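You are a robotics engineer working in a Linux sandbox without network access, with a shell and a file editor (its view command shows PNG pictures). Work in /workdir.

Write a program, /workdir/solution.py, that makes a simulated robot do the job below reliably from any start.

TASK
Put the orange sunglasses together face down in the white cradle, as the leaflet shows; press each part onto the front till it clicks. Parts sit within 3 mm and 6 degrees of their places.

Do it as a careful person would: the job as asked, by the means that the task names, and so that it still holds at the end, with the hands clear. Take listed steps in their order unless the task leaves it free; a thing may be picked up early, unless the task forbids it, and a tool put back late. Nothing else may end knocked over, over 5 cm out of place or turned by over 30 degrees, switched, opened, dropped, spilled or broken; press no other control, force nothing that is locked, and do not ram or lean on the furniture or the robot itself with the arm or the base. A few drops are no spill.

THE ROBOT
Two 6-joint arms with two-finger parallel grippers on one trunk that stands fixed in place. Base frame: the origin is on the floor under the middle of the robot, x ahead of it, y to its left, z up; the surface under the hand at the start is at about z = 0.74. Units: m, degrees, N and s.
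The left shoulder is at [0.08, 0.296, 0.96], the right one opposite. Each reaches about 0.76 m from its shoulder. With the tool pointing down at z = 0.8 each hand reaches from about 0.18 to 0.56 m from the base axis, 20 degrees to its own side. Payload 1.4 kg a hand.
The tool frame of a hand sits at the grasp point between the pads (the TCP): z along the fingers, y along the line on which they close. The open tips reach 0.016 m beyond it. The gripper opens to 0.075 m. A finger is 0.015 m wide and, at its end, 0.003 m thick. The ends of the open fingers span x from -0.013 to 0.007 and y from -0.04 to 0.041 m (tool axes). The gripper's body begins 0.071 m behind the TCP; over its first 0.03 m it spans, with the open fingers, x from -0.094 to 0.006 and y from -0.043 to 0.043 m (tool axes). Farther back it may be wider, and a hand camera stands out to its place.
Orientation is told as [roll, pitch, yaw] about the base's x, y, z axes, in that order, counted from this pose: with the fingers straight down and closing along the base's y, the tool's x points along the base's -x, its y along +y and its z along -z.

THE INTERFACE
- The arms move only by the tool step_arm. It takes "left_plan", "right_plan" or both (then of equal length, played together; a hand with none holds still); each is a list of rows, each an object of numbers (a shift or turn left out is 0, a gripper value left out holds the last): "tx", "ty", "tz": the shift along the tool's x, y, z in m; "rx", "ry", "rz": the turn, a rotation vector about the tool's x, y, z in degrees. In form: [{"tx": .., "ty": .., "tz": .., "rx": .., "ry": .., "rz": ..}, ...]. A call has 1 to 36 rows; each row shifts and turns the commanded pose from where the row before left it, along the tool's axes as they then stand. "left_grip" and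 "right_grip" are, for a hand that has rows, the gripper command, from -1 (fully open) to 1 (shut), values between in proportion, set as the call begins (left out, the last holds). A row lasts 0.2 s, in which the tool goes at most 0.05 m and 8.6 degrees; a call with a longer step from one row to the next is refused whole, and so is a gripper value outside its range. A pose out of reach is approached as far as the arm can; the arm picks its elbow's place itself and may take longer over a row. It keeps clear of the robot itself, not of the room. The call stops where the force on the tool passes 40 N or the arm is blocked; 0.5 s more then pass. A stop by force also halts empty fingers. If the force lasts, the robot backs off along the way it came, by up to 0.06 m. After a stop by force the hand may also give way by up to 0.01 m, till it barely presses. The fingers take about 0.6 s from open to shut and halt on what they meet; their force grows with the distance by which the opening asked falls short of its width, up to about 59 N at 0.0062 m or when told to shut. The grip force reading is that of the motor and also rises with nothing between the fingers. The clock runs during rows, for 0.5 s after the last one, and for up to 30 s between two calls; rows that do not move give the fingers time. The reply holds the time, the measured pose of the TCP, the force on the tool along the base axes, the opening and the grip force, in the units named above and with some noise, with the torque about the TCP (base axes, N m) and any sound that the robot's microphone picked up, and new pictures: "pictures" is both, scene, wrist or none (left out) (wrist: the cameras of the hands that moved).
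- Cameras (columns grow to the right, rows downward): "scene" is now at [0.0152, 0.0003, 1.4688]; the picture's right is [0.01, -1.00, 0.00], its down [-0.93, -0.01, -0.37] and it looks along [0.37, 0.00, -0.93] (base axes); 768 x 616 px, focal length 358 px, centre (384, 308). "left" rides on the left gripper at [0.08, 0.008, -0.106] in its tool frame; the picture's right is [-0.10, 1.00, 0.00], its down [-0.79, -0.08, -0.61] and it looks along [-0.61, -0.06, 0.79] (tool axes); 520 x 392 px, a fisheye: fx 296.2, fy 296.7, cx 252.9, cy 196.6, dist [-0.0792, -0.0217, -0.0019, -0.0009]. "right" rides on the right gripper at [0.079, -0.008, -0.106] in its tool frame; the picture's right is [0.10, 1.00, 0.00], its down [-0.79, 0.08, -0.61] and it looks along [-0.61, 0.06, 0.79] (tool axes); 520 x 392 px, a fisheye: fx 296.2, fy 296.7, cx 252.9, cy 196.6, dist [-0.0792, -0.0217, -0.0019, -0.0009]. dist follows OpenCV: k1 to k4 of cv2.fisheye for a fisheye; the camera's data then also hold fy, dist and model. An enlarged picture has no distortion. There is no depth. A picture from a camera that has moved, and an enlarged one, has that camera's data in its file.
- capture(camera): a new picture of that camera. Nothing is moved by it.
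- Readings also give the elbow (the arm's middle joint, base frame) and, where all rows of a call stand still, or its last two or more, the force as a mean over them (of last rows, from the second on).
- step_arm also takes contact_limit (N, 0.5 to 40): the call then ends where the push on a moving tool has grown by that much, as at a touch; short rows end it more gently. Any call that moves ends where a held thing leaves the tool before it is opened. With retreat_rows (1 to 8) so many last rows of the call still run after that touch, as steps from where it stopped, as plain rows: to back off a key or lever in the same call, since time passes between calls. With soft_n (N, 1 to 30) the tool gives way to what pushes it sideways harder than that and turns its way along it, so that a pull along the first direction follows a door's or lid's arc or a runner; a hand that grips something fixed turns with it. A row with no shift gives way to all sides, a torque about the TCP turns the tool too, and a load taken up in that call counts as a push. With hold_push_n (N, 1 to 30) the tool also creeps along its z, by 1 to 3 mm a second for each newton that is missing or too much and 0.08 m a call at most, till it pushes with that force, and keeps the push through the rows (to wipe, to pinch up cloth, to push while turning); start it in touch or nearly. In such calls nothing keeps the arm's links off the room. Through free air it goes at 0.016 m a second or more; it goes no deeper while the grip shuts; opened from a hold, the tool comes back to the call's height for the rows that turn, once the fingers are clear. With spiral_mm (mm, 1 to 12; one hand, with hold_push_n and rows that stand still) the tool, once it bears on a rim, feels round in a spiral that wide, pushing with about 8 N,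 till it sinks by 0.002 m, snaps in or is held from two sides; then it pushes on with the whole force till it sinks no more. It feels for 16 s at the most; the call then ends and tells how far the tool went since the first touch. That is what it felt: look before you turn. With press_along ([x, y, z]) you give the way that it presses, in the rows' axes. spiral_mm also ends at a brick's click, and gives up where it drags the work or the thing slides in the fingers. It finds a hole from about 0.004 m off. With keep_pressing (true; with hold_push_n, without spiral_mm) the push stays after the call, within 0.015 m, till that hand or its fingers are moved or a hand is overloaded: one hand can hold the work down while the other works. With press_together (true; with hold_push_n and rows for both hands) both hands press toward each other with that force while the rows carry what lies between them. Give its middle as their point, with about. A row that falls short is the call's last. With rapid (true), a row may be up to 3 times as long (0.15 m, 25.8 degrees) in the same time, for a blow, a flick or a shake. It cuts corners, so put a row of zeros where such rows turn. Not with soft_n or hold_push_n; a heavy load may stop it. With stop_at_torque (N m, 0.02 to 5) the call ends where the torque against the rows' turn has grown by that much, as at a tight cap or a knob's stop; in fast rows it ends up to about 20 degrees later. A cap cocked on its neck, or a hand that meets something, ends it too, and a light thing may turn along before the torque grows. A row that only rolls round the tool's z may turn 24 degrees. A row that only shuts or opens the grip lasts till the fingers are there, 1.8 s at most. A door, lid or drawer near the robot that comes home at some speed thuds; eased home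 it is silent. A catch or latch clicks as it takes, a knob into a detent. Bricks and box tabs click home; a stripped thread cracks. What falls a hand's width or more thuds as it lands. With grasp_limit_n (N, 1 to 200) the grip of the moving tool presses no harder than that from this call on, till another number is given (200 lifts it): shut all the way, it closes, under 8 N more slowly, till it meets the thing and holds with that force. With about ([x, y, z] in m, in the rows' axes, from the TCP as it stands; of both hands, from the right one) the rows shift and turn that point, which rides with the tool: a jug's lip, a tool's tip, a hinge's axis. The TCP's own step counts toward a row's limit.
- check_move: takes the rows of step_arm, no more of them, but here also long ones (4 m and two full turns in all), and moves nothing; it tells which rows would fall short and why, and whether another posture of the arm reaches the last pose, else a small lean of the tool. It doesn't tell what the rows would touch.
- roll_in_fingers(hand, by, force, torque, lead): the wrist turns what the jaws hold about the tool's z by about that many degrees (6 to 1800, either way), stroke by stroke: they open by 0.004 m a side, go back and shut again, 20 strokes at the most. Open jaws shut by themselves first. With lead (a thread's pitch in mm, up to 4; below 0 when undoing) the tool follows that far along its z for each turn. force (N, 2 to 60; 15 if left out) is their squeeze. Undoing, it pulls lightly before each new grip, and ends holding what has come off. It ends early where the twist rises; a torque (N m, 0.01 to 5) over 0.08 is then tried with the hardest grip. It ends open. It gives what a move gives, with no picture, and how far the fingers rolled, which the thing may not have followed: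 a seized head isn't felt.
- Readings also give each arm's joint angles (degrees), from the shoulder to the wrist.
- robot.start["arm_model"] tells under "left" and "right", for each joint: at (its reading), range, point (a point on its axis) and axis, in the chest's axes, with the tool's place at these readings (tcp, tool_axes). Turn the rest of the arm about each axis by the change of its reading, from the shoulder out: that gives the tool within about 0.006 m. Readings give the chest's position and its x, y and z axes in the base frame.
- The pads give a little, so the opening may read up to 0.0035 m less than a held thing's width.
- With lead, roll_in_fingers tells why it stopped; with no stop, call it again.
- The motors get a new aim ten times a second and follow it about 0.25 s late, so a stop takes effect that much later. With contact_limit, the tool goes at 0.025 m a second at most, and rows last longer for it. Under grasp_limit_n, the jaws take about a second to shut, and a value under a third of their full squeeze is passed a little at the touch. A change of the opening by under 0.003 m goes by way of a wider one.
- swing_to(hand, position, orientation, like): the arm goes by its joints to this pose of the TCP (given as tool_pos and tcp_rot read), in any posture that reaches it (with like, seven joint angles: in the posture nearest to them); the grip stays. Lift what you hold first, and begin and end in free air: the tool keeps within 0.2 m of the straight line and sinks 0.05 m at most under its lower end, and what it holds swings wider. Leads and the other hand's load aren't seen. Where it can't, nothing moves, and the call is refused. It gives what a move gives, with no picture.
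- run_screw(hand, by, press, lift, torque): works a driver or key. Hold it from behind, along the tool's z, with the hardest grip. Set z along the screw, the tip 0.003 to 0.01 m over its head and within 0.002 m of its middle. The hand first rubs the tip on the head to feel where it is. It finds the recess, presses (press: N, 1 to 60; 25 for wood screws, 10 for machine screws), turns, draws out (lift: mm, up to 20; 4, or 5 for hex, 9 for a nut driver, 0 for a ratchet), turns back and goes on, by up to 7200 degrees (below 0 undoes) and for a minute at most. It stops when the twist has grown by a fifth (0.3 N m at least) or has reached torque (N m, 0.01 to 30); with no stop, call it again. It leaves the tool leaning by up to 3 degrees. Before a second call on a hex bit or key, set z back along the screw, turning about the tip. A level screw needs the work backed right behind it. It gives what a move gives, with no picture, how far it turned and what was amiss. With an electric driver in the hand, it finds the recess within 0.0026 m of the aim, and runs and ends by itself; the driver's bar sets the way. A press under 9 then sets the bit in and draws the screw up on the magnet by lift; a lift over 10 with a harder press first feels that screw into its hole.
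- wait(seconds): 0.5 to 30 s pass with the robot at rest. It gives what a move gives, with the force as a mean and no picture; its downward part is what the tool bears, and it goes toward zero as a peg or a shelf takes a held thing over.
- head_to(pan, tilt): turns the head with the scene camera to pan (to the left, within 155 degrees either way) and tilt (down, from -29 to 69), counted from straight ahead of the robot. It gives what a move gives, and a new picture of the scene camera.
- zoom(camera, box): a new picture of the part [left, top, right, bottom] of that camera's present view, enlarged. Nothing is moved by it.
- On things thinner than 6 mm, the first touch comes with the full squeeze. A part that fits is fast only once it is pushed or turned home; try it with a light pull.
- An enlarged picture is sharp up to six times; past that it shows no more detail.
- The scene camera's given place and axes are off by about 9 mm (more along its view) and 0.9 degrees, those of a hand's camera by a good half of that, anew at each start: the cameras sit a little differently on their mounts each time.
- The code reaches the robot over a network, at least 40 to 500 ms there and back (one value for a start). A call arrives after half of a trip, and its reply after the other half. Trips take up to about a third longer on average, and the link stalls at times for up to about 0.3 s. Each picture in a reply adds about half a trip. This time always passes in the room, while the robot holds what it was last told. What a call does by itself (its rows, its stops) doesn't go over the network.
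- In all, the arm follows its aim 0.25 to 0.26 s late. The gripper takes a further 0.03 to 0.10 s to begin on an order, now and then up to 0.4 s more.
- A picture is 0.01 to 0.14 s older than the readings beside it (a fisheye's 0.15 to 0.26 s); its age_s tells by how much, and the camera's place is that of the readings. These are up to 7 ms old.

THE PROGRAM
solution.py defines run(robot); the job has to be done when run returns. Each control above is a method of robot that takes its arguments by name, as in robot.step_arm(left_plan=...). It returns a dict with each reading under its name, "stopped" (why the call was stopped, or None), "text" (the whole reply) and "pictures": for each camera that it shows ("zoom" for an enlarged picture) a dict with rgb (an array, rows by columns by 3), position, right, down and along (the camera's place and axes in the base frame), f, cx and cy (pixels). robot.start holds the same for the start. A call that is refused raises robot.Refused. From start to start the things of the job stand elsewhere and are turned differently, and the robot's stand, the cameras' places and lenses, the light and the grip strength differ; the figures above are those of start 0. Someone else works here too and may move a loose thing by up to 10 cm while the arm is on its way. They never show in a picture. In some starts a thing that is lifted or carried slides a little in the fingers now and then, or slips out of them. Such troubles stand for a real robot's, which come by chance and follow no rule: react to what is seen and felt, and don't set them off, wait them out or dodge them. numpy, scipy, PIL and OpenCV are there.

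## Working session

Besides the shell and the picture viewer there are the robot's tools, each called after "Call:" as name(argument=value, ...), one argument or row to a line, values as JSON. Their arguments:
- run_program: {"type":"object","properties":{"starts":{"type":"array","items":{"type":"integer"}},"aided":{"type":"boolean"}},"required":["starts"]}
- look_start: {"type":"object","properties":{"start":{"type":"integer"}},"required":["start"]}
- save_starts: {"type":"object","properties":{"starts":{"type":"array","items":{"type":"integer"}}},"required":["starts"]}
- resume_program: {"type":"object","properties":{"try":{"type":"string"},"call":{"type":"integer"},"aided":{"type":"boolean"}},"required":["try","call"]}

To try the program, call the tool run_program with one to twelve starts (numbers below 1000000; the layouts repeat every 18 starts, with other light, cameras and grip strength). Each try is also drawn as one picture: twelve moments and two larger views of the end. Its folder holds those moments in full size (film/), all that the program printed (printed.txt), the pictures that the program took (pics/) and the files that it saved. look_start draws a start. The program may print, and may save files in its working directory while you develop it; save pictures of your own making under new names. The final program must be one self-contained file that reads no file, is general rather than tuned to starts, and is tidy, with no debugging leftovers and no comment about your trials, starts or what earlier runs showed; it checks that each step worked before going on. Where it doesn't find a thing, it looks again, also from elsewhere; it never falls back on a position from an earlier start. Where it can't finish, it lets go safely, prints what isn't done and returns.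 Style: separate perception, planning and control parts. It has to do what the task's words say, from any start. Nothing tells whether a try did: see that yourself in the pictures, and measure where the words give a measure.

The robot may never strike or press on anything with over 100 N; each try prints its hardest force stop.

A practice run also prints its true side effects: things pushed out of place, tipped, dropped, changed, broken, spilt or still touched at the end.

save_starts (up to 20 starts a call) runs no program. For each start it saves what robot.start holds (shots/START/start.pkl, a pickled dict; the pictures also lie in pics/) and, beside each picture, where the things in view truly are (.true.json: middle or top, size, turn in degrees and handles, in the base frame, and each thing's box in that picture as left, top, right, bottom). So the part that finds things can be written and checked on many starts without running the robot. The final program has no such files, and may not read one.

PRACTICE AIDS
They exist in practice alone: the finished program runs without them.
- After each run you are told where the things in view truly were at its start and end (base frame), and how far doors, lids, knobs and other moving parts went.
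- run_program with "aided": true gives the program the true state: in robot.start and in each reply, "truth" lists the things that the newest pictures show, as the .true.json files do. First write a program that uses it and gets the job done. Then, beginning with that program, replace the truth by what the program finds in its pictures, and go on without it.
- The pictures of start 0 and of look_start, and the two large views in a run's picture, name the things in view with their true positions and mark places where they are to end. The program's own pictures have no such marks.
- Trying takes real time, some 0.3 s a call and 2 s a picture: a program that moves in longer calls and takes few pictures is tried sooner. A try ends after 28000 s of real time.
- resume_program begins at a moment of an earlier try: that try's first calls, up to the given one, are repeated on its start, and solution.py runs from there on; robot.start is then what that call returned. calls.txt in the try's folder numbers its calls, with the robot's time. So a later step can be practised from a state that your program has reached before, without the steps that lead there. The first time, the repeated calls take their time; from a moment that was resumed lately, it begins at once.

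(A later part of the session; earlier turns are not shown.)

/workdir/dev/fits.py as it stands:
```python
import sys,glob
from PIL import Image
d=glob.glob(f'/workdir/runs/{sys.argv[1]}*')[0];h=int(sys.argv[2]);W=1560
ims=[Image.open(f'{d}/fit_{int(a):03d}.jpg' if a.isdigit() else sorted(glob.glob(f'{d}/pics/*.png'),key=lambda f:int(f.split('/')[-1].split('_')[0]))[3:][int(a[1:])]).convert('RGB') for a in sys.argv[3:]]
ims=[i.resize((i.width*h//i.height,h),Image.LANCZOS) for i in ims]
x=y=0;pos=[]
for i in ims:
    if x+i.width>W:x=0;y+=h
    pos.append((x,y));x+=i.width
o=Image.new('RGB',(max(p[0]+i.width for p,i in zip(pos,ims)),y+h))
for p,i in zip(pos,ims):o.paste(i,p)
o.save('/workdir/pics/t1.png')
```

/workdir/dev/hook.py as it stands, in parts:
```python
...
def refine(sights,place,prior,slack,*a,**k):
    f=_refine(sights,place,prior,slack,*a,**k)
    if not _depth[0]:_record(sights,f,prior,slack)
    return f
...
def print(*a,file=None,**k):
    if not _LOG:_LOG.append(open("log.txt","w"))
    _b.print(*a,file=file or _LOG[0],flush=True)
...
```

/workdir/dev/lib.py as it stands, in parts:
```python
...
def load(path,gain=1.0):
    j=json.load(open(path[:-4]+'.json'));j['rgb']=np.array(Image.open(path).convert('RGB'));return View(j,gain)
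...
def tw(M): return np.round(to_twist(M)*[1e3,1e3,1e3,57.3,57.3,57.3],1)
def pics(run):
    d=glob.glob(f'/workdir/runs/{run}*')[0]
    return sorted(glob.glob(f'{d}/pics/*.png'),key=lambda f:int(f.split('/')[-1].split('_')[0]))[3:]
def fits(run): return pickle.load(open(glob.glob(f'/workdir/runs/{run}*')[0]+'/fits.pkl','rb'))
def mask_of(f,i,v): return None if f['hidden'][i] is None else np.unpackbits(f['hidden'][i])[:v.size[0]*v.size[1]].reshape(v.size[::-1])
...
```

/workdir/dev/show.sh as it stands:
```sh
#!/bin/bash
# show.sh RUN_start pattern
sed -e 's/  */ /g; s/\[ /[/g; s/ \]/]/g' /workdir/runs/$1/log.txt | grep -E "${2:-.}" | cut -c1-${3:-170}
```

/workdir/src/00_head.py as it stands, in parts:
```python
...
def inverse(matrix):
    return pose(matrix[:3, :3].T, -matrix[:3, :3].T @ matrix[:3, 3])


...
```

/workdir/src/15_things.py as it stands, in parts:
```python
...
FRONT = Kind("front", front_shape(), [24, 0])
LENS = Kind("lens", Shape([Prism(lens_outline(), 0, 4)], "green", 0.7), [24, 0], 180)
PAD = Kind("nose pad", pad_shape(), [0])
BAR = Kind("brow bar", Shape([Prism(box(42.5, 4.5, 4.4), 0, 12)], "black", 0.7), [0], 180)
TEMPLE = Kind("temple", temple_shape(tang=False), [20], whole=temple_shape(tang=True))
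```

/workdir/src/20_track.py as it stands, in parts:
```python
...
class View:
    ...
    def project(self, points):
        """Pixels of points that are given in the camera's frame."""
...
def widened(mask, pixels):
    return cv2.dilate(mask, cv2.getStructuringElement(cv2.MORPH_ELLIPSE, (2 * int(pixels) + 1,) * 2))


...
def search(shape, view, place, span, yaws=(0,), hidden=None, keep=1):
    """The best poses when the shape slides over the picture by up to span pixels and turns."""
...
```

```bash
cd /workdir; dev/show.sh 023_start1 '.' 200 | sed -n '/temple/,$p' | head -120; ls runs/023_start1 | grep -v fit_
```

```text
[300 f243 p127] == left temple right lean 10 heading 0 cost 7 False
[302 f244 p128] locate 0.89 262 (441.1,-155.3,760.0 yaw -81.9 tilt 0.5)
[302 f244 p128] seen [-1.9 -0.3 -83.7 0.4 -0.3 0.7]
[305 f245 p129] locate 0.76 224 (440.8,-154.8,760.0 yaw -80.6 tilt 0.7)
[305 f245 p129] seen [-0.1 0.7 -85.8 0.3 -0.1 1.2]
[307 f246 p130] locate 0.75 220 (439.7,-155.5,760.0 yaw -80.9 tilt 0.5)
[307 f246 p130] seen [-3.1 0.8 -3.2 -0.2 0. -0.3]
[309 f247 p131] locate 0.78 230 (439.5,-155.8,760.0 yaw -81.0 tilt 0.6)
[309 f247 p131] seen [0. 0.4 -0.4 -0.1 0. -0.]
[312 f248 p132] load 0.93 0.8 0.0043 [-0.8 0.8 -0. -0.2 0.6 0.1] [-0.8 1.5 1.1 -0.1 0.6 0.1]
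[314 f249 p133] load 0.94 1.2 0.0043 [0. 1.2 -0.1 -0.5 -0.1 0.1] [-0.8 2.7 1. -0.7 0.5 0.2]
[315 f253 p134] look [2.7 0.1 32.5 -0.7 -0.1 1.2] 0.98 [-3.7 -1.1 -0.9 0.1 0.5 0.2] 1.0 0.98 [-0.7 -0.6 -0.4] -0.9 
[317 f257 p135] look [5.2 -1. 13.9 0.4 -0.9 -0.7] 0.98 [-0.9 -0.2 -0.5 -0.1 0.4 -0.] 0.99 0.98 [-0.6 -0.7 -0.4] 1.1 
[319 f261 p136] look [3. 1.7 13. 0.5 0.1 -0.1] 0.99 [-0.5 -0.3 -0.5 -0.2 0.4 0.] 0.99 0.98 [-0.7 -0.7 -0.4] 2.8 
[320 f261 p136] land 6.1 [1.9, 1.4, 13.7]
[321 f265 p137] look [2.8 2. 12.3 0.8 0.2 -0.1] 0.99 [0.1 -0.5 -0.8 -0.3 0.3 0.2] 1.0 0.98 [-0.7 -0.7 -0.3] 13.7 TOUCH
[321 f265 p137] gauged -3.3
[323 f269 p138] look [-0.2 -1.4 11.1 -0.5 -0. 0.] 0.98 [-0.3 0.1 0.2 -0.1 0.3 0.1] 0.99 0.98 [-0.8 -0.7 -0.4] 1.5 
[325 f273 p139] look [0.4 0.3 11.6 0.1 -0.1 0.1] 0.99 [-0.2 -0. 0.4 -0. 0.3 0.1] 0.99 0.98 [-0.8 -0.7 -0.3] 1.7 
[326 f273 p139] down 5.3 [-0.1, 1.2, 12.9] clicks 0 elbow 74.8
[327 f277 p140] look [0.5 0.2 9. 0.3 -0.1 0.1] 0.98 [0.5 -0.4 -0.8 -0.4 0.2 0.1] 0.99 0.98 [-0.8 -0.7 -0.2] 12.9 TOUCH
[329 f278 p141] load 0.93 0.9 0.0043 [0.1 1. -0.1 -0.3 -0.2 0.1] [-0.9 5.5 -2.5 -1. 0.3 0.3]
[331 f282 p142] look [1.3 -1.8 14.3 -0.4 -0.3 0.1] 0.99 [-0.1 0.4 0.7 -0.1 0.4 0.] 0.99 0.98 [-0.8 -0.7 -0.4] -0.7 
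[333 f286 p143] look [0.7 -0.7 11.4 -0.1 0.1 -0.1] 0.99 [0. 0.2 0.6 0. 0.2 0.1] 0.99 0.98 [-0.7 -0.6 -0.4] -0.5 
[335 f290 p144] look [-0.1 -0.2 12.6 0.2 -0. 0.1] 0.99 [-0.1 0.2 -0.2 0. 0.2 0.1] 0.99 0.98 [-0.7 -0.6 -0.4] 1.3 
[336 f290 p144] down 5.7 [1.4, 1.7, 14.3] clicks 0 elbow 74.8
[337 f294 p145] look [-0.9 0.4 9.1 0.3 0.1 0.2] 0.99 [0.7 -0.4 -0.8 -0.2 0. 0.] 0.99 0.98 [-0.7 -0.6 -0.3] 14.3 TOUCH
[339 f295 p146] load 0.92 0.8 0.0043 [0.1 0.9 -0.2 -0.3 -0.2 0.1] [-0.9 5.4 -2.6 -1. 0.3 0.3]
[341 f299 p147] look [0.9 -1.2 15.6 -0.1 0. 0.] 0.99 [-0. 0.2 0.5 0. 0.1 0.1] 1.0 0.98 [-0.7 -0.7 -0.3] 1.9 
[343 f303 p148] look [0.5 -1.5 12.3 0. -0.1 -0.1] 0.99 [0.1 0.3 0.2 -0. 0.1 0.] 0.99 0.98 [-0.7 -0.7 -0.3] 2.0 
[345 f307 p149] look [0. -0.8 11.7 -0. -0.2 0.1] 0.98 [0.4 -0.4 0.1 -0.1 0.1 -0.] 0.99 0.98 [-0.8 -0.7 -0.3] 1.8 
[346 f307 p149] down 5.4 [0.5, -0.3, 11.8] clicks 0 elbow 74.9
[347 f311 p150] look [-0.4 -0.5 9. 0.1 0.2 0.2] 0.99 [0.3 -0.3 -0.9 -0.2 -0. 0.] 0.99 0.98 [-0.8 -0.7 -0.3] 11.8 TOUCH
[349 f312 p151] load 0.93 0.8 0.0043 [0.1 0.9 -0.1 -0.3 -0.2 0.1] [-0.9 5.5 -2.5 -1. 0.3 0.3]
[351 f316 p152] look [1.4 -1.4 14.4 -0.3 -0.4 -0.1] 0.99 [-0.2 0.3 0.9 0. 0.1 0.1] 0.99 0.98 [-0.8 -0.7 -0.2] 1.2 
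[353 f320 p153] look [0.9 1.4 10.5 0.2 0. -0.1] 0.99 [-0.3 0.2 0.7 0.1 0.2 0.] 0.99 0.98 [-0.8 -0.7 -0.3] 0.8 
[355 f324 p154] look [-0.2 1.4 13.2 0.2 0. 0.1] 0.99 [0. -0.1 -0. -0.1 0. -0.] 0.99 0.98 [-0.8 -0.6 -0.3] 1.8 
[356 f324 p154] down 5.3 [1.4, 0.9, 14.8] clicks 0 elbow 75.0
[357 f328 p155] look [-0.3 1.1 8.8 0.4 0.2 0.2] 0.99 [0.6 -0.5 -0.8 -0.4 -0. 0.] 0.99 0.98 [-0.8 -0.5 -0.2] 14.8 TOUCH
[359 f329 p156] load 0.92 0.8 0.0043 [0.1 0.9 -0.2 -0.3 -0.2 0.1] [-0.9 5.4 -2.5 -1. 0.3 0.3]
[361 f333 p157] look [2.6 -2.4 16.1 -0.3 -0.2 0.1] 0.98 [-0.3 0.3 0.5 0. 0. -0.] 0.99 0.97 [-0.8 -0.5 -0.3] 1.7 
[363 f337 p158] look [0.6 0.3 10.6 -0.2 0. -0.2] 0.99 [-0.6 -0.4 -0.1 0. 0. 0.1] 0.99 0.97 [-0.8 -0.6 -0.3] 1.0 
[364 f337 p158] down 5.4 [2.0, 0.3, 13.2] clicks 0 elbow 74.7
[365 f341 p159] look [0.3 0.4 9.1 -0.1 0.3 -0.1] 0.98 [0.7 -0.2 -0.9 -0.2 -0.1 -0.] 0.99 0.97 [-0.8 -0.5 -0.2] 13.2 TOUCH
[367 f342 p160] load 0.93 0.8 0.0043 [0.1 0.9 -0.1 -0.3 -0.2 0.1] [-0.9 5.5 -2.5 -1. 0.3 0.3]
[369 f346 p161] look [1.6 -2.4 14. -0.3 -0.3 0.1] 0.98 [-0.6 0.5 0.5 0.1 -0. -0.1] 0.99 0.97 [-0.9 -0.5 -0.3] 1.1 
[371 f350 p162] look [-1.4 0.8 12. 0.2 0.2 -0.2] 0.98 [-0.2 0.3 0.2 0.2 0.1 0.] 0.99 0.98 [-0.8 -0.5 -0.3] 2.1 
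[373 f354 p163] look [-1.8 -1. 11.7 0.2 -0. 0.2] 0.98 [0.1 0.2 0.3 0.1 -0. 0.] 0.99 0.96 [-0.8 -0.5 -0.3] 1.8 
[375 f358 p164] look [-1. 1.1 11.3 -0. -0.1 -0.1] 0.99 [-0.1 0.2 0.1 0.1 -0.1 -0.] 0.99 0.98 [-0.8 -0.5 -0.3] 1.2 
[377 f362 p165] look [0.2 0.9 11.4 -0.1 0.1 -0.3] 0.98 [-0.6 -0.5 0. 0.1 -0. 0.] 1.0 0.97 [-0.8 -0.6 -0.3] 1.5 
[379 f366 p166] look [-1.8 -0.9 10.9 -0.1 -0.1 0.3] 0.99 [0.4 0.1 -0.1 -0. -0. 0.] 0.99 0.98 [-0.8 -0.6 -0.4] 0.8 
[381 f370 p167] look [-1.1 0.4 11.3 0.1 -0.1 -0.] 0.99 [-0. -0.4 -0.1 -0. 0.1 -0.] 0.99 0.98 [-0.8 -0.5 -0.3] 2.3 
[382 f370 p167] down 5.6 [1.3, 1.7, 13.8] clicks 0 elbow 74.6
[383 f374 p168] look [-1.2 0.2 9.1 0.3 0.2 0.1] 0.98 [0.4 -0.5 -0.7 -0.2 -0.1 0.] 0.99 0.97 [-0.8 -0.5 -0.3] 13.8 TOUCH
[385 f375 p169] load 0.93 0.8 0.0043 [0.1 1. -0.1 -0.3 -0.2 0.1] [-0.9 5.5 -2.5 -1. 0.3 0.3]
[387 f379 p170] look [1.6 -4.1 14.2 -0.4 -0.1 0.1] 0.99 [-0.2 0.5 0.6 0.1 -0. -0.1] 1.0 0.98 [-0.8 -0.5 -0.3] 0.0 
[389 f383 p171] look [-1.3 -2.4 13.1 -0. 0.2 -0.] 0.98 [0.2 0.4 0.1 0.1 -0.1 -0.1] 0.99 0.96 [-0.8 -0.6 -0.3] 1.0 
[391 f387 p172] look [-0.8 0. 10.1 -0. -0. 0.1] 0.98 [-0. -0.2 0. -0.1 0. -0.1] 0.99 0.96 [-0.8 -0.6 -0.3] 1.7 
[393 f391 p173] look [3.4 -3.9 9.5 -0.4 -0.6 -0.2] 0.98 [-0.2 0.1 0.5 -0. 0.1 0.] 0.99 0.97 [-0.8 -0.6 -0.3] 4.8 
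[395 f395 p174] look [-2.9 -0.5 13.4 0.4 0.6 -0.] 0.98 [0. 0. 0. -0.1 -0. -0.] 1.0 0.97 [-0.9 -0.6 -0.3] 1.8 
[397 f399 p175] look [0.5 -0.9 10.6 -0. -0.1 -0.1] 0.99 [-0.2 -0.2 0.1 -0. 0.2 0.1] 0.99 0.98 [-0.8 -0.6 -0.3] 1.0 
[398 f399 p175] down 5.2 [-0.2, 0.4, 12.7] clicks 0 elbow 74.9
[399 f403 p176] look [0.4 -0.9 9.2 0.1 0. 0.1] 0.99 [0.6 -0.5 -1.1 -0.2 -0.1 -0.] 1.0 0.97 [-0.9 -0.5 -0.2] 12.7 TOUCH
[401 f404 p177] load 0.93 0.9 0.0043 [0.1 1. -0.1 -0.3 -0.1 0.1] [-0.9 5.5 -2.5 -1. 0.4 0.3]
[403 f408 p178] look [2. 0.9 16.2 0.1 -0.2 -0.2] 0.98 [-0.3 0.2 0.3 0.1 0. -0.] 0.99 0.97 [-0.9 -0.5 -0.3] 1.1 
[405 f412 p179] look [-0.1 1.7 11.2 -0.1 -0.1 0.3] 0.98 [-0. 0.1 0.4 0. 0. 0.] 1.0 0.97 [-0.9 -0.6 -0.3] 0.4 
[406 f412 p179] down 5.2 [1.8, 2.7, 14.6] clicks 0 elbow 74.4
[407 f416 p180] look [-0.4 1.4 8.9 0.2 0.1 0.3] 0.99 [0.9 -0.2 -0.7 -0.3 0. 0.] 0.99 0.99 [-0.9 -0.5 -0.1] 14.6 TOUCH
[408 f416 p180] TROUBLE the temple doesn't go in
[413 f416 p180] land 9.6 [-1.0, -0.1, 25.4]
[424 f422 p187] found ['(450.9,-215.1,760.0 yaw -82.7 tilt 0.0)']
[424 f422 p187] == left temple right lean 10 heading 0 cost 7 False
[426 f423 p188] locate 0.87 258 (447.2,-218.9,760.0 yaw -82.0 tilt 0.8)
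[426 f423 p188] seen [0.2 4.8 -88. -1.1 -0.7 0.]
[429 f424 p189] locate 0.78 230 (447.1,-219.8,760.0 yaw -81.6 tilt 0.7)
[429 f424 p189] seen [1. 1.7 -83.8 0.5 0.3 0.5]
[431 f425 p190] locate 0.74 219 (446.5,-218.1,760.0 yaw -81.4 tilt 0.6)
[431 f425 p190] seen [-2.8 -1. -1.8 -0.1 -0.1 0.]
[433 f426 p191] locate 0.84 243 (446.4,-219.0,760.0 yaw -81.5 tilt 0.4)
[433 f426 p191] seen [-1. 1. 0.1 0.1 0.3 0.1]
[436 f427 p192] load 0.91 0.2 0.0043 [-0.3 -0.1 -0.1 -0.2 0.3 0.1] [-0.3 -1.3 0.2 0.1 0.3 0.1]
[438 f428 p193] load 0.84 0.2 0.0043 [-0.1 0.5 -0.8 -0.4 0. 0.1] [-0.4 -0.8 -0.6 -0.3 0.3 0.2]
[439 f432 p194] look [3.7 -5.7 31.3 -0.7 -0.1 1.3] 0.98 [-0.1 0.8 0.7 0.2 -0. -0.1] 0.99 0.97 [-0.9 -0.6 -0.3] -1.7 
[441 f436 p195] look [1.9 3.7 15.1 1. 0.2 -0.9] 0.98 [-0.5 -0.2 0.4 -0. -0. 0.] 0.98 0.97 [-0.9 -0.6 -0.3] 1.8 
[443 f440 p196] look [3. 0.4 13.7 0. -0.2 -0.3] 0.99 [-0.3 -0.5 0.2 -0. 0.1 0.1] 0.99 0.98 [-0.9 -0.6 -0.3] 2.8 
[444 f440 p196] land 2.7 [2.4, 2.6, 10.7]
[445 f444 p197] look [3.4 -0.3 8.7 0. -0.2 -0.3] 0.99 [-0.5 -0.5 -0.3 -0.1 -0.1 0.1] 0.99 0.98 [-0.9 -0.5 -0.3] 10.7 TOUCH
[445 f444 p197] gauged 0.3
[447 f448 p198] look [-1.6 -0.6 10.7 -0.2 0. -0.] 0.99 [0.4 0.5 0.2 0. -0. -0.1] 1.0 0.98 [-0.9 -0.5 -0.3] 2.1 
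[449 f452 p199] look [1.3 -0.7 10.8 -0.1 -0.1 -0.2] 0.99 [-0.2 0.1 0.3 0.1 -0. 0.1] 0.99 0.98 [-0.9 -0.6 -0.3] 1.4 
[451 f456 p200] look [0.2 1. 11.6 0.1 -0.1 0.2] 0.99 [-0.4 -0.2 -0.1 -0. -0. 0.] 0.99 0.98 [-0.9 -0.6 -0.2] 1.7 
[453 f460 p201] look [-0.4 -0.3 11. 0. 0. 0.] 0.99 [0. 0.1 0.1 0. -0. -0.] 1.0 0.97 [-1. -0.5 -0.3] 1.6 
[454 f460 p201] down 1.4 [-0.7, 0.1, 1.0] clicks 0 elbow 72.6
[455 f464 p202] look [-0.6 -1.2 4. 0.1 0.1 0.3] 0.98 [0.1 0.1 -0.1 -0.2 0.1 -0.1] 1.0 0.95 [-1.1 -0.3 -0.6] 1.0 TOUCH
[456 f464 p202] press 1.9 [0.5, -0.5, 4.1] 1
[463 f467 p206] found []
[469 f472 p212] found []
[474 f476 p217] found []
[480 f481 p223] found []
[485 f485 p228] found []
[485 f485 p228] TROUBLE no temple is to be seen
[491 f490 p234] found []
[497 f495 p240] found []
[503 f500 p246] found []
[509 f505 p252] found []
[515 f510 p258] found []
[515 f510 p258] TROUBLE no temple is to be seen
[521 f515 p264] found []
[527 f520 p270] found []
[533 f525 p276] found []
[539 f530 p282] found []
[545 f535 p288] found []
[545 f535 p288] TROUBLE no temple is to be seen
[551 f540 p294] found []
[557 f545 p300] found []
[563 f550 p306] found []
[569 f555 p312] found []
[575 f560 p318] found []
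[575 f560 p318] TROUBLE no temple is to be seen
[581 f565 p324] found []
calls.txt
film
film.png
fits.pkl
log.txt
pics
printed.txt
solution.py
trace.txt
```

```bash
cd /workdir; python3 dev/fits.py 023_start1 500 244 246 247 248 426 427; cat runs/023_start1/printed.txt | head -30
```

```text
(no output)
```

View /workdir/pics/t1.png

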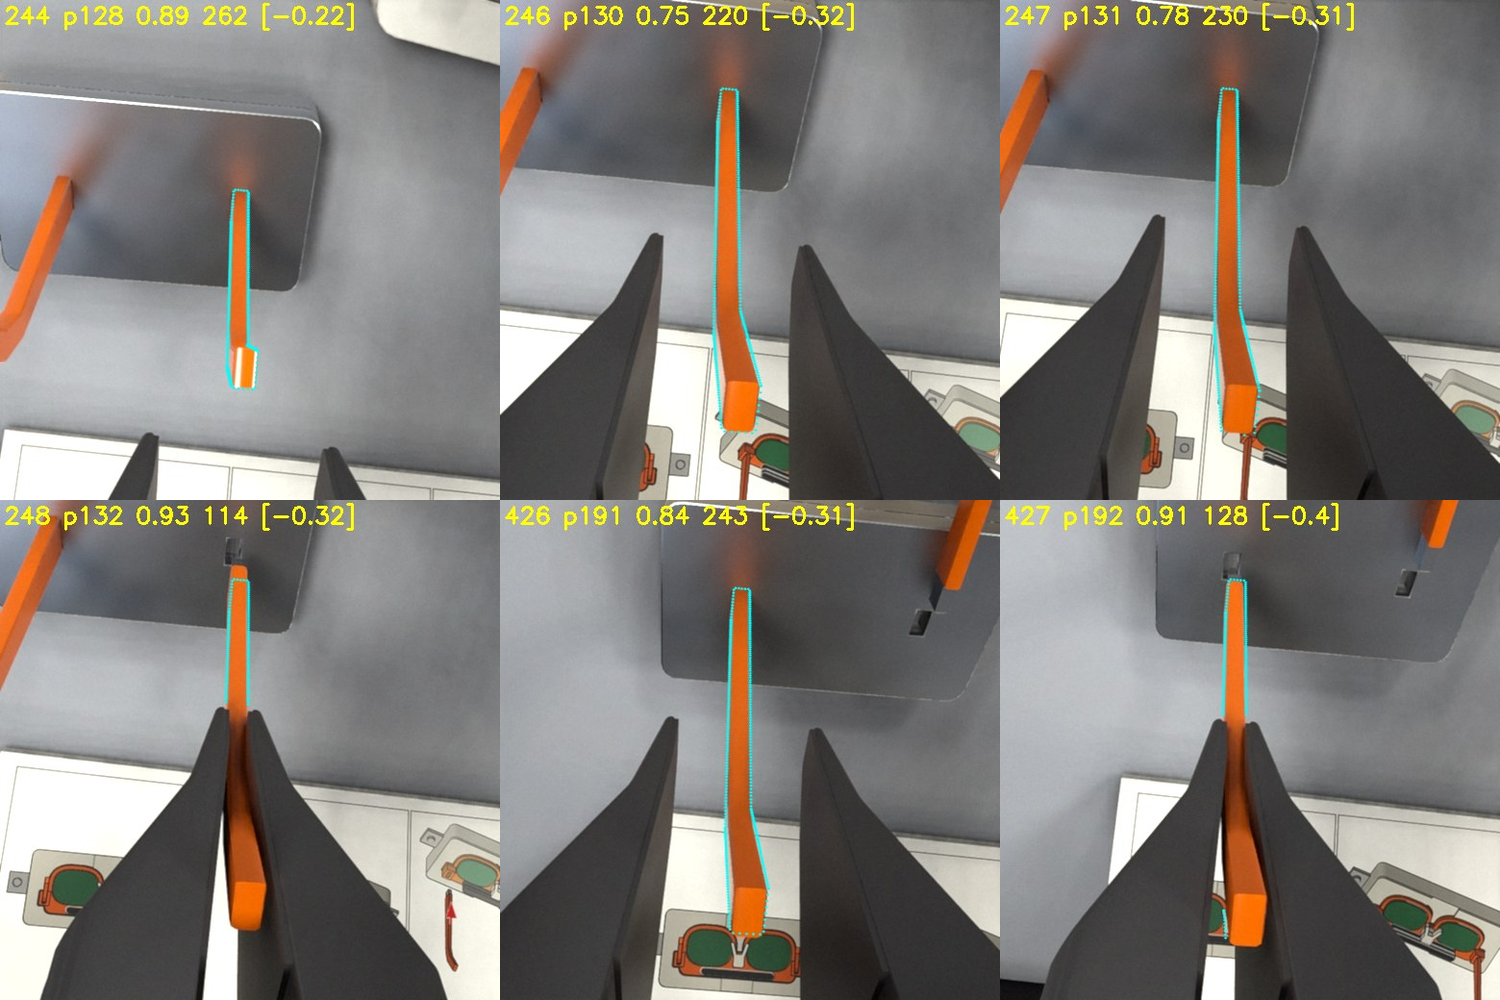

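```bash
cd /workdir; ls -d runs/02*; for r in 021_start0 023_start1 023_start9 022_start4; do [ -d runs/$r ] && { echo "--- $r"; dev/show.sh $r '.' 150 | sed -n '/== front/,/== right lens/p' | grep -E 'load|look|down|front' ; }; done
```

```text
runs/020_start0
runs/020_start1
runs/020_start3
runs/021_start0
runs/021_start1
runs/022_start1
runs/023_start1
runs/023_start9
--- 021_start0
[30 f15 p17] == front left lean 10 heading 0 cost 7 False
[40 f19 p21] load 0.95 1.2 0.0211 [1.1 0.6 0.2 -0.1 -0. -0.2] [-0. 0.1 1.6 0.2 -0. 0.2]
[42 f20 p22] load 0.95 0.0 0.0211 [0. 0. -0. 0. 0.1 0.] [0. 0.1 1.6 0.3 0.1 0.2]
[43 f22 p23] look [0.5 -1.2 35.3 0.1 -0.6 -0.7] 0.96 [-0.5 -0.8 -0.7 -0.1 0. 0.1] [0. 0. 0.] 1.5 
[45 f24 p24] look [-0.2 1.8 6.7 0.2 0.9 5.9] 0.99 [-0.7 -0.2 -0.2 0.1 -0.1 0.1] [0. 0. 0.] 1.9 
[47 f26 p25] look [-0.4 -0.2 7.8 0. 0. 5.] 0.99 [0.1 -0.3 -0.1 0.1 -0.1 -0.] [0. 0. 0.] 2.1 
[49 f28 p26] look [-0.7 -0.6 2.1 -0.1 0. 5.] 1.0 [-0.1 -0.7 -1. -0. -0. 0.] [0. 0. 0.] 8.9 TOUCH
[51 f30 p27] look [0.6 0.1 3.7 0.2 0.1 0.1] 1.0 [-0.3 0.3 0.3 0. -0.1 0.] [0. 0. 0.] 1.1 
[53 f32 p28] look [-0.8 -0.6 4.1 -0. -0. 0.1] 1.0 [-0.2 -0.1 0.3 0. -0.1 -0.] [0. 0. 0.] 1.8 
[55 f34 p29] look [-0.2 0.9 4.5 -0.1 -0.2 0.1] 0.99 [0.7 -0.3 0.3 0. -0.1 -0.] [0. 0. 0.] 1.3 
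[57 f36 p30] look [0. 0.3 3.9 -0. -0.1 -0.] 1.0 [-0.4 0.3 -0.2 -0. 0. 0.] [0. 0. 0.] 1.4 
[58 f36 p30] down 1.9 [0.3, -0.7, 6.9] clicks 0 elbow 68.1
[59 f38 p31] look [-0.2 0.2 1. -0.2 0. -0.] 1.0 [0.1 -0. -0.2 0. -0. -0.1] [0. 0. 0.] 6.9 TOUCH
[63 f42 p32] front 0.92 [0.7 -0.1 0. 0. -0. -0.] 0.92 [0.7 -0. -0.2 0.3 -0.1 -0.1]
--- 023_start1
[31 f15 p17] == front left lean 0 heading 0 cost 0 False
[41 f19 p21] load 0.99 0.5 0.0213 [-0.3 0.4 0.2 0.1 0.1 0.2] [-0. -0.3 0.5 0.3 0.2 -0.]
[43 f20 p22] load 0.97 0.1 0.0213 [0.1 0.1 -0. 0.2 -0. 0.1] [0. -0.2 0.4 0.5 0.1 0.]
[44 f22 p23] look [-2.5 -1. 33.4 -0.2 -0.2 -0.8] 0.92 [2.9 -0.5 -0.7 0.2 -0.1 0.1] [0. 0. 0.] 1.4 
[46 f24 p24] look [0. 0.7 8.9 0.3 0.8 5.6] 0.99 [0.7 -0.2 -0.4 0.1 -0.3 0.1] [0. 0. 0.] 1.3 
[48 f26 p25] look [0.8 0.8 2.1 -0.1 0.2 5.5] 0.99 [0.7 -0.6 -1.2 0.1 -0. -0.1] [0. 0. 0.] 7.1 TOUCH
[50 f28 p26] look [0.5 0.4 4.5 0.2 -0.2 -0.1] 0.99 [0.2 0.3 -0.1 0. -0.1 0.1] [0. 0. 0.] 1.7 
[52 f30 p27] look [0. -0.1 4.3 0.1 -0.1 0.1] 0.99 [-0.5 0.1 -0. 0. -0.1 0.1] [0. 0. 0.] 1.7 
[53 f30 p27] down 2.1 [-3.4, 4.5, 6.2] clicks 0 elbow 65.8
[54 f32 p28] look [-0.8 -0.7 1.8 -0.3 0.1 0.1] 1.0 [0.2 -0.3 -0.8 0.1 -0.1 0.] [0. 0. 0.] 6.2 TOUCH
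[56 f33 p29] load 0.95 0.1 0.0213 [0. 0. 0. 0.2 -0.1 0.1] [0. -0.2 0.4 0.4 0.1 0.1]
[58 f35 p30] look [0.3 -0.4 8.8 -0.1 -0. 0.1] 0.98 [-0. 0.2 0.3 -0.1 -0. 0.] [0. 0. 0.] 2.0 
[60 f37 p31] look [0.1 -1.4 5.5 -0.1 -0.1 -0.] 1.0 [0.1 0.3 0.4 0.2 -0.1 0.] [0. 0. 0.] 1.5 
[62 f39 p32] look [-0.1 -0.1 5.4 0.2 0.1 0.2] 1.0 [0.1 0.2 -0.7 -0.1 -0. -0.] [0. 0. 0.] 0.2 
[63 f39 p32] down 2.2 [1.4, -0.2, 5.6] clicks 0 elbow 64.9
[64 f41 p33] look [1.4 1.1 1.2 -0.2 -0.3 0.2] 1.0 [0.5 -1. -0.4 0. 0.1 -0.1] [0. 0. 0.] 5.6 TOUCH
[66 f42 p34] load 0.94 0.3 0.0213 [0. -0.1 0.2 0.4 -0.5 0.1] [-0. -0.3 0.5 0.6 -0.3 0.1]
[68 f44 p35] look [-0.7 -1.7 7.7 0.2 0. -0.2] 0.99 [-0.4 0.4 0.5 0. -0.1 0.1] [0. 0. 0.] 0.5 
[70 f46 p36] look [-0. -0.9 6.5 0.3 -0.1 0.] 1.0 [0.1 0.3 0.2 0. -0.1 0.] [0. 0. 0.] 1.5 
[71 f46 p36] down 2.3 [3.5, -2.5, 7.4] clicks 0 elbow 66.7
[72 f48 p37] look [0.1 -0.7 1.4 0. -0.5 0.] 0.99 [0.1 -0.6 -0.1 0.1 0. -0.1] [0. 0. 0.] 7.4 TOUCH
[74 f49 p38] load 0.93 0.4 0.0213 [0. -0.1 0.1 -1.6 0.9 0.1] [-0. -0.3 0.5 -1.4 1.1 0.1]
[76 f51 p39] look [2.3 1.2 11.4 0.6 -0.7 -0.] 0.98 [-0.3 0.6 -0. -0.1 0.1 0.2] [0. 0. 0.] 2.3 
[78 f53 p40] look [0.3 1.4 2.9 -0.1 0.1 -0.2] 0.98 [-0.3 0.2 0.2 -0.1 0. 0.] [0. 0. 0.] 1.2 
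[80 f55 p41] look [-0.7 -0.2 3.8 -0.3 0.4 0.1] 1.0 [-0.3 -0.3 0.2 0. -0. -0.] [0. 0. 0.] 0.9 
[82 f57 p42] look [-0.3 1.8 4.9 0.4 -0.4 0.] 0.98 [-0.2 0.1 -0. -0.1 -0. 0.] [0. 0. 0.] 2.4 
[84 f59 p43] look [-0.2 2. 5.3 0.1 -0.1 -0.] 0.98 [-0. -0.1 -0.1 -0.1 -0. 0.1] [0. 0. 0.] 1.7 
[86 f61 p44] look [-0.5 0.1 3. -0.3 0.2 0.] 1.0 [0.3 -0.1 0.1 0. -0.1 -0.] [0. 0. 0.] 2.4 
[87 f61 p44] down 2.1 [-2.9, 3.7, 2.3] clicks 0 elbow 64.9
[88 f63 p45] look [-0.6 0.6 0.8 -0.4 0.1 0.] 1.0 [0.2 -0.1 0.2 0.1 0. -0.] [0. 0. 0.] 2.3 TOUCH
[93 f67 p46] front 0.87 [-0.5 0.3 -0. -0. -0. -0.] 0.86 [-0.4 0.5 -0.8 -0.1 -0.6 -0.2]
--- 023_start9
[30 f15 p17] == front left lean 0 heading 0 cost 0 False
[39 f18 p20] TROUBLE the front slipped out of the fingers
[45 f19 p22] == front left lean 0 heading 0 cost 0 False
[56 f24 p27] load 0.99 1.0 0.0212 [0.9 -0.1 -0.1 -0.2 0. -0.2] [-0. -0.1 0.3 -0.3 -0.1 0.1]
[58 f25 p28] load 1.0 0.0 0.0212 [-0. 0. -0. 0. -0. -0.] [-0. -0.1 0.3 -0.2 -0.2 0.]
[59 f27 p29] look [-1.4 -1.7 35.5 0.4 -0.5 -1.] 0.96 [1.3 -0.3 0.1 -0.4 -0. 0.1] [0. 0. 0.] 0.6 
[61 f29 p30] look [0.8 1.5 5.6 0.1 0.7 5.8] 0.99 [0.2 0.1 0. -0.1 -0.2 0.] [0. 0. 0.] 1.4 
[63 f31 p31] look [-0.3 1.4 7.2 0.3 -0. 5.4] 0.99 [0.2 -0.2 -0.1 -0.1 -0.2 0.1] [0. 0. 0.] 1.8 
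[65 f33 p32] look [-0.9 0.6 2.2 -0. -0.1 5.4] 1.0 [0.2 -0.5 -0.7 -0.1 -0. -0.] [0. 0. 0.] 10.5 TOUCH
[67 f35 p33] look [-0.4 -1.3 2.4 -0.1 -0.1 -0.] 1.0 [0.4 0.2 0.5 0.1 -0.1 0.] [0. 0. 0.] 0.5 
[69 f37 p34] look [0.6 0.3 5.6 -0. -0.1 -0.1] 0.99 [0.7 -0.6 0.1 -0. -0. -0.1] [0. 0. 0.] 1.8 
[71 f39 p35] look [1.7 -0.3 4.4 0.1 0. 0.1] 1.0 [-0.2 0.2 0. -0.1 -0. 0.1] [0. 0. 0.] 1.9 
[73 f41 p36] look [-0.9 -0.1 4.7 0.1 0. -0.3] 0.99 [-0.6 0.2 0.2 -0. -0. -0.] [0. 0. 0.] 0.2 
[75 f43 p37] look [-0.1 -0.1 3.6 -0. 0.1 -0.] 1.0 [0.2 -0.4 0.2 -0. 0. -0.1] [0. 0. 0.] 1.0 
[76 f43 p37] down 2.4 [-2.2, 2.2, 6.4] clicks 0 elbow 90.2
[77 f45 p38] look [-0.1 -0.9 1.9 -0.2 -0.1 -0.] 1.0 [-0.2 -0. -0.4 -0. 0. -0.] [0. 0. 0.] 6.4 TOUCH
[79 f46 p39] load 0.98 0.1 0.0212 [-0. -0.1 0.1 0.1 0.1 -0.] [-0. -0.1 0.3 -0.2 -0.1 0.]
[81 f48 p40] look [1.2 -1.5 10.2 0.2 -0.3 0.1] 0.99 [0.3 -0.1 -0. -0.1 0. -0.] [0. 0. 0.] 1.6 
[83 f50 p41] look [0.1 0.2 3.4 0. 0.1 0.] 1.0 [-0.3 0.6 0. 0.1 -0. 0.1] [0. 0. 0.] 0.7 
[84 f50 p41] down 2.4 [-0.2, -0.7, 7.4] clicks 0 elbow 90.1
[85 f52 p42] look [-0.5 -0.5 1.8 -0.3 -0. 0.1] 1.0 [-0.2 -0. -0.5 0.1 0. -0.1] [0. 0. 0.] 7.4 TOUCH
[87 f53 p43] load 0.97 0.1 0.0212 [-0. -0.2 0.1 0. 0. -0.] [-0. -0.1 0.3 -0.2 -0.1 0.]
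[89 f55 p44] look [-0.4 -0.2 10. 0.3 -0. -0.4] 0.98 [0.4 -0.2 0.2 0.1 0. -0.1] [0. 0. 0.] 1.7 
[91 f57 p45] look [-0.2 -1.3 6.4 0.1 0.2 -0.1] 1.0 [0.2 -0.2 0.2 0. 0. 0.] [0. 0. 0.] 2.2 
[92 f57 p45] down 2.4 [-1.4, 1.2, 8.3] clicks 0 elbow 90.3
[93 f59 p46] look [-0.2 -1.6 1.9 -0.2 0. -0.1] 1.0 [0.5 -0.9 -0.4 0.1 0. -0.1] [0. 0. 0.] 8.3 TOUCH
[95 f60 p47] load 0.98 0.1 0.0212 [-0. -0.2 0.1 0.1 -0.1 -0.] [-0. -0.1 0.3 -0.2 -0.2 0.]
[97 f62 p48] look [1.6 -0.5 7.4 0.1 -0.2 0.2] 0.99 [-0.1 0.5 0.2 -0. 0. 0.1] [0. 0. 0.] 1.9 
[99 f64 p49] look [0.3 0.6 5.3 -0.1 -0. -0.2] 0.99 [-0.2 0.1 0.2 -0.1 -0. -0.] [0. 0. 0.] 1.3 
[100 f64 p49] down 0.6 [0.3, 0.1, 4.9] clicks 0 elbow 89.9
[101 f66 p50] look [-0.3 -0.1 -0.2 -0.4 0. -0.2] 1.0 [-0.2 0.1 -0. 0.1 0. -0.] [0. 0. 0.] 4.9 TOUCH
[105 f70 p51] front 0.87 [-0.3 -0.7 -0. 0. 0. -0.2] 0.86 [-0.4 -0.7 0.2 2.1 0.2 -0.1]
```

```bash
cd /workdir; sed -n '28,48p' runs/023_start9/trace.txt | cut -c1-260; dev/show.sh 023_start9 '.' 150 | sed -n '5,25p'; sed -n 36,42p runs/023_start9/calls.txt | cut -c1-200
```

```text
55 step_arm left {'left_plan': 6} t 106.6 [0.4042, 0.3065, 0.8029] [0.8, -0.4, -2.5] 0.0212 36.8 None []
57 step_arm left {'left_plan': 14} t 110.4 [0.3539, 0.0513, 0.8139] [-3.4, 3.3, 0.6] 0.0212 36.8 None []
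60 step_arm left {'left_plan': 13} t 114.4 [0.3574, 0.0494, 0.784] [-2.0, 0.9, 1.4] 0.0212 36.5 None []
62 step_arm left {'left_plan': 13} t 118.0 [0.3571, 0.0506, 0.7855] [-0.1, -0.2, 1.8] 0.0212 36.7 None []
64 step_arm left {'left_plan': 6} t 120.1 [0.356, 0.0511, 0.7798] [-0.1, 0.2, 10.5] 0.0212 36.4 None []
66 step_arm left {'left_plan': 16} t 124.3 [0.3542, 0.0504, 0.781] [-0.8, 1.2, 0.5] 0.0212 36.2 None []
68 step_arm left {'left_plan': 14} t 128.1 [0.3553, 0.0488, 0.7841] [1.0, 0.4, 1.8] 0.0212 36.3 None []
70 step_arm left {'left_plan': 14} t 132.1 [0.3552, 0.0483, 0.7829] [-0.1, 0.1, 1.9] 0.0212 36.5 None []
72 step_arm left {'left_plan': 14} t 135.9 [0.3554, 0.0514, 0.7834] [-0.6, -0.3, 0.2] 0.0212 36.1 None []
74 step_arm left {'left_plan': 14} t 139.7 [0.355, 0.0499, 0.7823] [-0.6, -0.3, 1.0] 0.0212 35.7 None []
76 step_arm left {'left_plan': 4} t 141.5 [0.3545, 0.0503, 0.7801] [-2.2, 2.2, 6.4] 0.0212 36.2 None []
78 step_arm left {'left_plan': 6} t 143.7 [0.3551, 0.0508, 0.8028] [0.4, -0.2, -2.1] 0.0212 36.3 None []
80 step_arm left {'left_plan': 13} t 147.3 [0.3537, 0.0487, 0.7886] [0.0, -0.3, 1.6] 0.0212 35.8 None []
82 step_arm left {'left_plan': 14} t 151.1 [0.356, 0.0502, 0.7818] [-0.1, 0.0, 0.7] 0.0212 35.8 None []
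84 step_arm left {'left_plan': 4} t 152.9 [0.355, 0.0508, 0.7798] [-0.2, -0.7, 7.4] 0.0212 36.1 None []
86 step_arm left {'left_plan': 6} t 155.1 [0.3546, 0.051, 0.8028] [0.5, -0.9, -2.4] 0.0212 36.1 None []
88 step_arm left {'left_plan': 13} t 158.7 [0.355, 0.0502, 0.7885] [-0.7, -0.3, 1.7] 0.0212 35.8 None []
90 step_arm left {'left_plan': 14} t 162.4 [0.3538, 0.05, 0.7849] [-1.0, -0.4, 2.2] 0.0212 35.7 None []
92 step_arm left {'left_plan': 5} t 164.4 [0.3529, 0.0496, 0.7799] [-1.4, 1.2, 8.3] 0.0212 36.4 None []
94 step_arm left {'left_plan': 6} t 166.6 [0.3536, 0.0498, 0.8033] [0.1, 0.1, -1.3] 0.0212 35.9 None []
96 step_arm left {'left_plan': 13} t 170.2 [0.3549, 0.0483, 0.7858] [0.0, 0.0, 1.9] 0.0212 36.2 None []
[27 f14 p15] cradle (352.6,51.8,762.1 yaw -89.5 tilt 0.2) [0.2 -0.1 -0. -0.2 0.9 -1.1 -4.5 -0.4]
[30 f15 p17] found ['(414.4,318.3,764.0 yaw -86.1 tilt 0.0)']
[30 f15 p17] == front left lean 0 heading 0 cost 0 False
[32 f16 p18] locate 0.98 715 (414.4,309.4,762.7 yaw -86.0 tilt 0.4)
[32 f16 p18] seen [4.6 5.7 -49.1 0.4 -0. 1.2]
[35 f17 p19] locate 0.97 676 (414.2,309.7,762.5 yaw -86.2 tilt 0.4)
[35 f17 p19] seen [0. -0.6 -15.7 -0.1 0.1 -0.4]
[37 f18 p20] locate 0.97 646 (414.2,309.5,762.4 yaw -86.1 tilt 0.3)
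[37 f18 p20] seen [0.2 0.2 0.1 0. 0. 0.2]
[39 f18 p20] TROUBLE the front slipped out of the fingers
[45 f19 p22] found ['(401.1,316.8,764.0 yaw -85.5 tilt 0.0)']
[45 f19 p22] == front left lean 0 heading 0 cost 0 False
[47 f20 p23] locate 0.96 704 (401.7,308.1,762.8 yaw -85.5 tilt 0.4)
[47 f20 p23] seen [4.3 7.2 -49.3 -0. -0.2 1.1]
[49 f21 p24] locate 0.97 677 (401.4,308.6,762.8 yaw -85.6 tilt 0.4)
[49 f21 p24] seen [-1.4 -0.7 -14.5 -0.2 -0.3 -0.9]
[51 f22 p25] locate 0.97 649 (401.4,308.1,762.4 yaw -85.5 tilt 0.3)
[51 f22 p25] seen [1.1 1.7 -0.8 -0.2 0.4 -0.]
[53 f23 p26] locate 0.97 646 (401.3,308.3,762.4 yaw -85.4 tilt 0.3)
[53 f23 p26] seen [-0.1 -0.9 0.2 -0.2 -0.2 0.1]
[56 f24 p27] load 0.99 1.0 0.0212 [0.9 -0.1 -0.1 -0.2 0. -0.2] [-0. -0.1 0.3 -0.3 -0.1 0.1]
36 69.5 s step_arm
37 69.7 s zoom
38 72.5 s step_arm
39 74.8 s step_arm
40 75.8 s step_arm
41 77.7 s step_arm
42 80.0 s step_arm
```

```bash
cd /workdir; sed -n '16,26p' runs/023_start9/trace.txt | cut -c1-300; grep -l "slipped\|leaves\|left the" runs/*/trace.txt runs/*/log.txt 2>/dev/null; grep -h "TROUBLE" runs/0[12]*/log.txt | sed 's/.*TROUBLE//' | sort | uniq -c
```

```text
36 step_arm left {'left_plan': 15} t 69.5 [0.4175, 0.3081, 0.7786] [0.1, 0.7, 2.2] 0.0335 0.0 None []
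38 step_arm left {'left_plan': 8, 'grasp_limit_n': 40, 'left_grip': 1.0} t 72.5 [0.4173, 0.308, 0.7784] [-0.4, -0.4, 4.0] 0.0213 36.7 None []
39 step_arm left {'left_plan': 6} t 74.8 [0.4174, 0.3093, 0.8025] [0.5, 0.4, 0.4] 0.0 1.7 stopped in row 6 (left hand): the held thing left the tool; the commanded pose is now the measured one ['stopped in row 6 (left hand): the held thing left the tool; the commanded pose is now the measured one']
40 step_arm left {'left_plan': 2} t 75.8 [0.4174, 0.3093, 0.8025] [0.1, 0.2, 0.7] 0.0 1.9 None []
41 step_arm left {'left_plan': 4, 'left_grip': 0.11} t 77.7 [0.4174, 0.3092, 0.8024] [0.0, -0.4, -0.3] 0.033 0.1 None []
42 step_arm left {'left_plan': 8} t 80.0 [0.4176, 0.309, 0.8446] [0.3, -0.5, -2.5] 0.033 0.1 None []
43 step_arm left {'left_plan': 16} t 83.8 [0.2195, 0.5007, 0.9609] [1.3, 0.4, 0.2] 0.033 0.1 None []
46 step_arm left {'left_plan': 16, 'left_grip': 0.11} t 90.0 [0.4008, 0.3132, 0.8283] [0.6, 0.4, 0.0] 0.033 0.2 None []
48 step_arm left {'left_plan': 12} t 93.5 [0.4065, 0.3064, 0.7935] [-1.4, -1.4, 1.8] 0.033 0.1 None []
50 step_arm left {'left_plan': 15} t 97.5 [0.4037, 0.3081, 0.7794] [-2.6, -1.0, 1.8] 0.033 0.1 None []
52 step_arm left {'left_plan': 16} t 101.7 [0.405, 0.3059, 0.7785] [0.1, 0.1, 2.1] 0.033 0.0 None []
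runs/023_start9/trace.txt
runs/023_start9/log.txt
      7  no temple is to be seen
      1  the brow bar doesn't sit in the fingers as it should
      5  the fingers missed the lens
      1  the fingers missed the nose pad
      1  the front slipped out of the fingers
      5  the lens is not where it was
      1  the right temple didn't click
      1  the temple doesn't go in
      2  the temple is not where it was
```

```bash
cd /workdir; cat > dev/t15.py <<'E'
exec(open('/workdir/dev/lib.py').read())
import re
for run in ['021_start0','023_start1','023_start9']:
    F=fits(run);P=pics(run);kind=None
    L=open(glob.glob(f'/workdir/runs/{run}*')[0]+'/log.txt').read().splitlines()
    for a,b in zip(L,L[1:]):
        if '==' in a: kind=[k for k in (FRONT,LENS,PAD,BAR,TEMPLE) if k.name in a][0]
        if '] load' in a and '] look' in b:
            i=int(re.search(r'f(\d+)',a).group(1));p=int(re.search(r'p(\d+)',b).group(1))
            j=[k for k in range(i+1,len(F)) if F[k]['tags'][0]==f'p{p}'][0]
            f=F[i];vz=load(P[int(f['tags'][0][1:])],f['gain'][0]);vc=load(P[p],f['gain'][0])
            hz=mask_of(f,0,vz)
            # hidden mask carried over from the zoom
            ys,xs=np.mgrid[0:vz.size[1]:1,0:vz.size[0]:1];pts=np.dstack([(np.dstack([xs,ys])-vz.centre)/vz.scale,np.ones(xs.shape)])
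            px=vc.project(pts[hz>0]);hc=np.zeros(vc.size[::-1],np.uint8);q=np.clip(np.round(px).astype(int),0,np.array(vc.size)-1);hc[q[:,1],q[:,0]]=1;hc=widened(hc,2)
            out=[]
            for v,h in((vz,hz),(vc,hc)):
                g=refine([(kind.shape,v,h)],f['place'],f['place'],(.003,.003,1e-5,1e-4,1e-4,1e-4),(4,3,2,2))
                out.append((np.round(tw(inverse(f['place'])@g.place)[:2],2),round(g.support,2),np.round(g.swells*1e3,2)))
            print(run,kind.name,i,*out[0],'|',*out[1],vz.focal.__round__(),np.round(vz.centre))
E
python3 dev/t15.py
```

```text
021_start0 front 20 [-0. -0.] 0.96 [-0.02] | [ 0.1 -0.2] 0.94 [-0.05] 373 [264. 287.]
021_start0 lens 51 [ 0. -0.] 0.82 [-0.01] | [-0.1 -0. ] 0.91 [-0.12] 990 [296. 327.]
021_start0 lens 71 [0. 0.] 0.68 [-0.] | [ 0.1 -0.3] 0.87 [-0.06] 997 [293. 312.]
021_start0 nose pad 104 [-0. -0.] 0.89 [0.15] | [ 0.1 -0.2] 0.94 [0.05] 956 [309. 342.]
021_start0 brow bar 146 [0. 0.] 0.98 [-0.01] | [-0.  -0.1] 0.97 [-0.08] 809 [317. 422.]
021_start0 temple 193 [ 0.1 -2.3] 1.0 [-0.2] | [ 0.3 -1.4] 1.0 [-0.18] 285 [218. 321.]
021_start0 temple 237 [0.2 1.9] 0.96 [-0.24] | [0.4 1.5] 0.96 [-0.21] 463 [233. 276.]
021_start0 temple 278 [0.2 1.7] 0.96 [-0.2] | [0.4 1.4] 0.96 [-0.17] 494 [232. 282.]
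021_start0 temple 307 [0.2 1.6] 0.96 [-0.21] | [0.2 1.4] 0.98 [-0.18] 494 [232. 282.]
021_start0 temple 328 [0.1 0.8] 0.96 [-0.13] | [0.2 0.8] 0.97 [-0.12] 494 [232. 282.]
021_start0 temple 345 [0.  0.3] 0.96 [-0.04] | [0.1 0.2] 0.96 [-0.03] 494 [232. 282.]
023_start1 front 20 [-0. -0.] 0.97 [-0.03] | [ 0.1 -0.2] 0.99 [-0.08] 323 [268. 309.]
023_start1 front 33 [-0. -0.] 0.95 [0.01] | [ 0.1 -0.3] 0.93 [-0.02] 323 [268. 309.]
023_start1 front 42 [ 0. -0.] 0.93 [0.] | [ 0.2 -0.3] 0.84 [-0.04] 323 [268. 309.]
023_start1 front 49 [ 0. -0.] 0.93 [0.02] | [ 0.  -0.3] 0.95 [0.] 323 [268. 309.]
023_start1 lens 75 [0. 0.] 0.9 [0.09] | [-0.1  0.2] 1.0 [-0.03] 872 [236. 405.]
023_start1 lens 102 [0. 0.] 0.9 [-0.04] | [-0.2 -0.2] 0.88 [-0.06] 932 [299. 346.]
023_start1 nose pad 149 [-0. -0.] 0.97 [0.17] | [ 0.1 -0.1] 0.89 [0.1] 840 [227. 395.]
023_start1 brow bar 180 [-0.  0.] 0.96 [-0.1] | [0.  0.1] 0.9 [-0.1] 554 [230. 429.]
023_start1 brow bar 213 [0. 0.] 0.98 [-0.02] | [-0.  0.] 0.71 [-0.1] 564 [230. 430.]
023_start1 temple 249 [-0.2  2.2] 0.95 [-0.28] | [0.2 1.2] 0.97 [-0.16] 619 [239. 307.]
023_start1 temple 278 [-0.1  1.8] 0.95 [-0.24] | [0.2 0.8] 0.93 [-0.12] 641 [240. 309.]
023_start1 temple 295 [-0.1  1.7] 0.93 [-0.24] | [0.2 1. ] 0.91 [-0.13] 641 [240. 309.]
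023_start1 temple 312 [-0.1  1.7] 0.94 [-0.24] | [0.2 0.7] 0.88 [-0.1] 641 [240. 309.]
023_start1 temple 329 [-0.1  1.6] 0.94 [-0.24] | [0.2 1. ] 0.93 [-0.12] 641 [240. 309.]
023_start1 temple 342 [-0.1  1.6] 0.94 [-0.24] | [ 0.3 -0.1] 0.87 [-0.1] 641 [240. 309.]
023_start1 temple 375 [-0.1  1.6] 0.93 [-0.24] | [0.1 1. ] 0.87 [-0.13] 641 [240. 309.]
023_start1 temple 404 [-0.1  1.7] 0.93 [-0.24] | [0.2 1.1] 0.95 [-0.13] 641 [240. 309.]
023_start1 temple 428 [-0.  0.] 0.84 [-0.4] | [0.2 0.6] 0.94 [-0.19] 626 [235. 324.]
023_start9 front 25 [0. 0.] 1.0 [-0.02] | [ 0.1 -0.2] 0.99 [-0.06] 369 [264. 294.]
023_start9 front 46 [ 0. -0.] 0.98 [-0.01] | [ 0.1 -0.3] 0.96 [-0.03] 370 [264. 294.]
023_start9 front 53 [ 0. -0.] 0.97 [-0.02] | [ 0.1 -0.3] 0.98 [-0.05] 370 [264. 294.]
023_start9 front 60 [ 0. -0.] 0.98 [-0.02] | [ 0.1 -0.3] 0.94 [-0.03] 370 [264. 294.]
```

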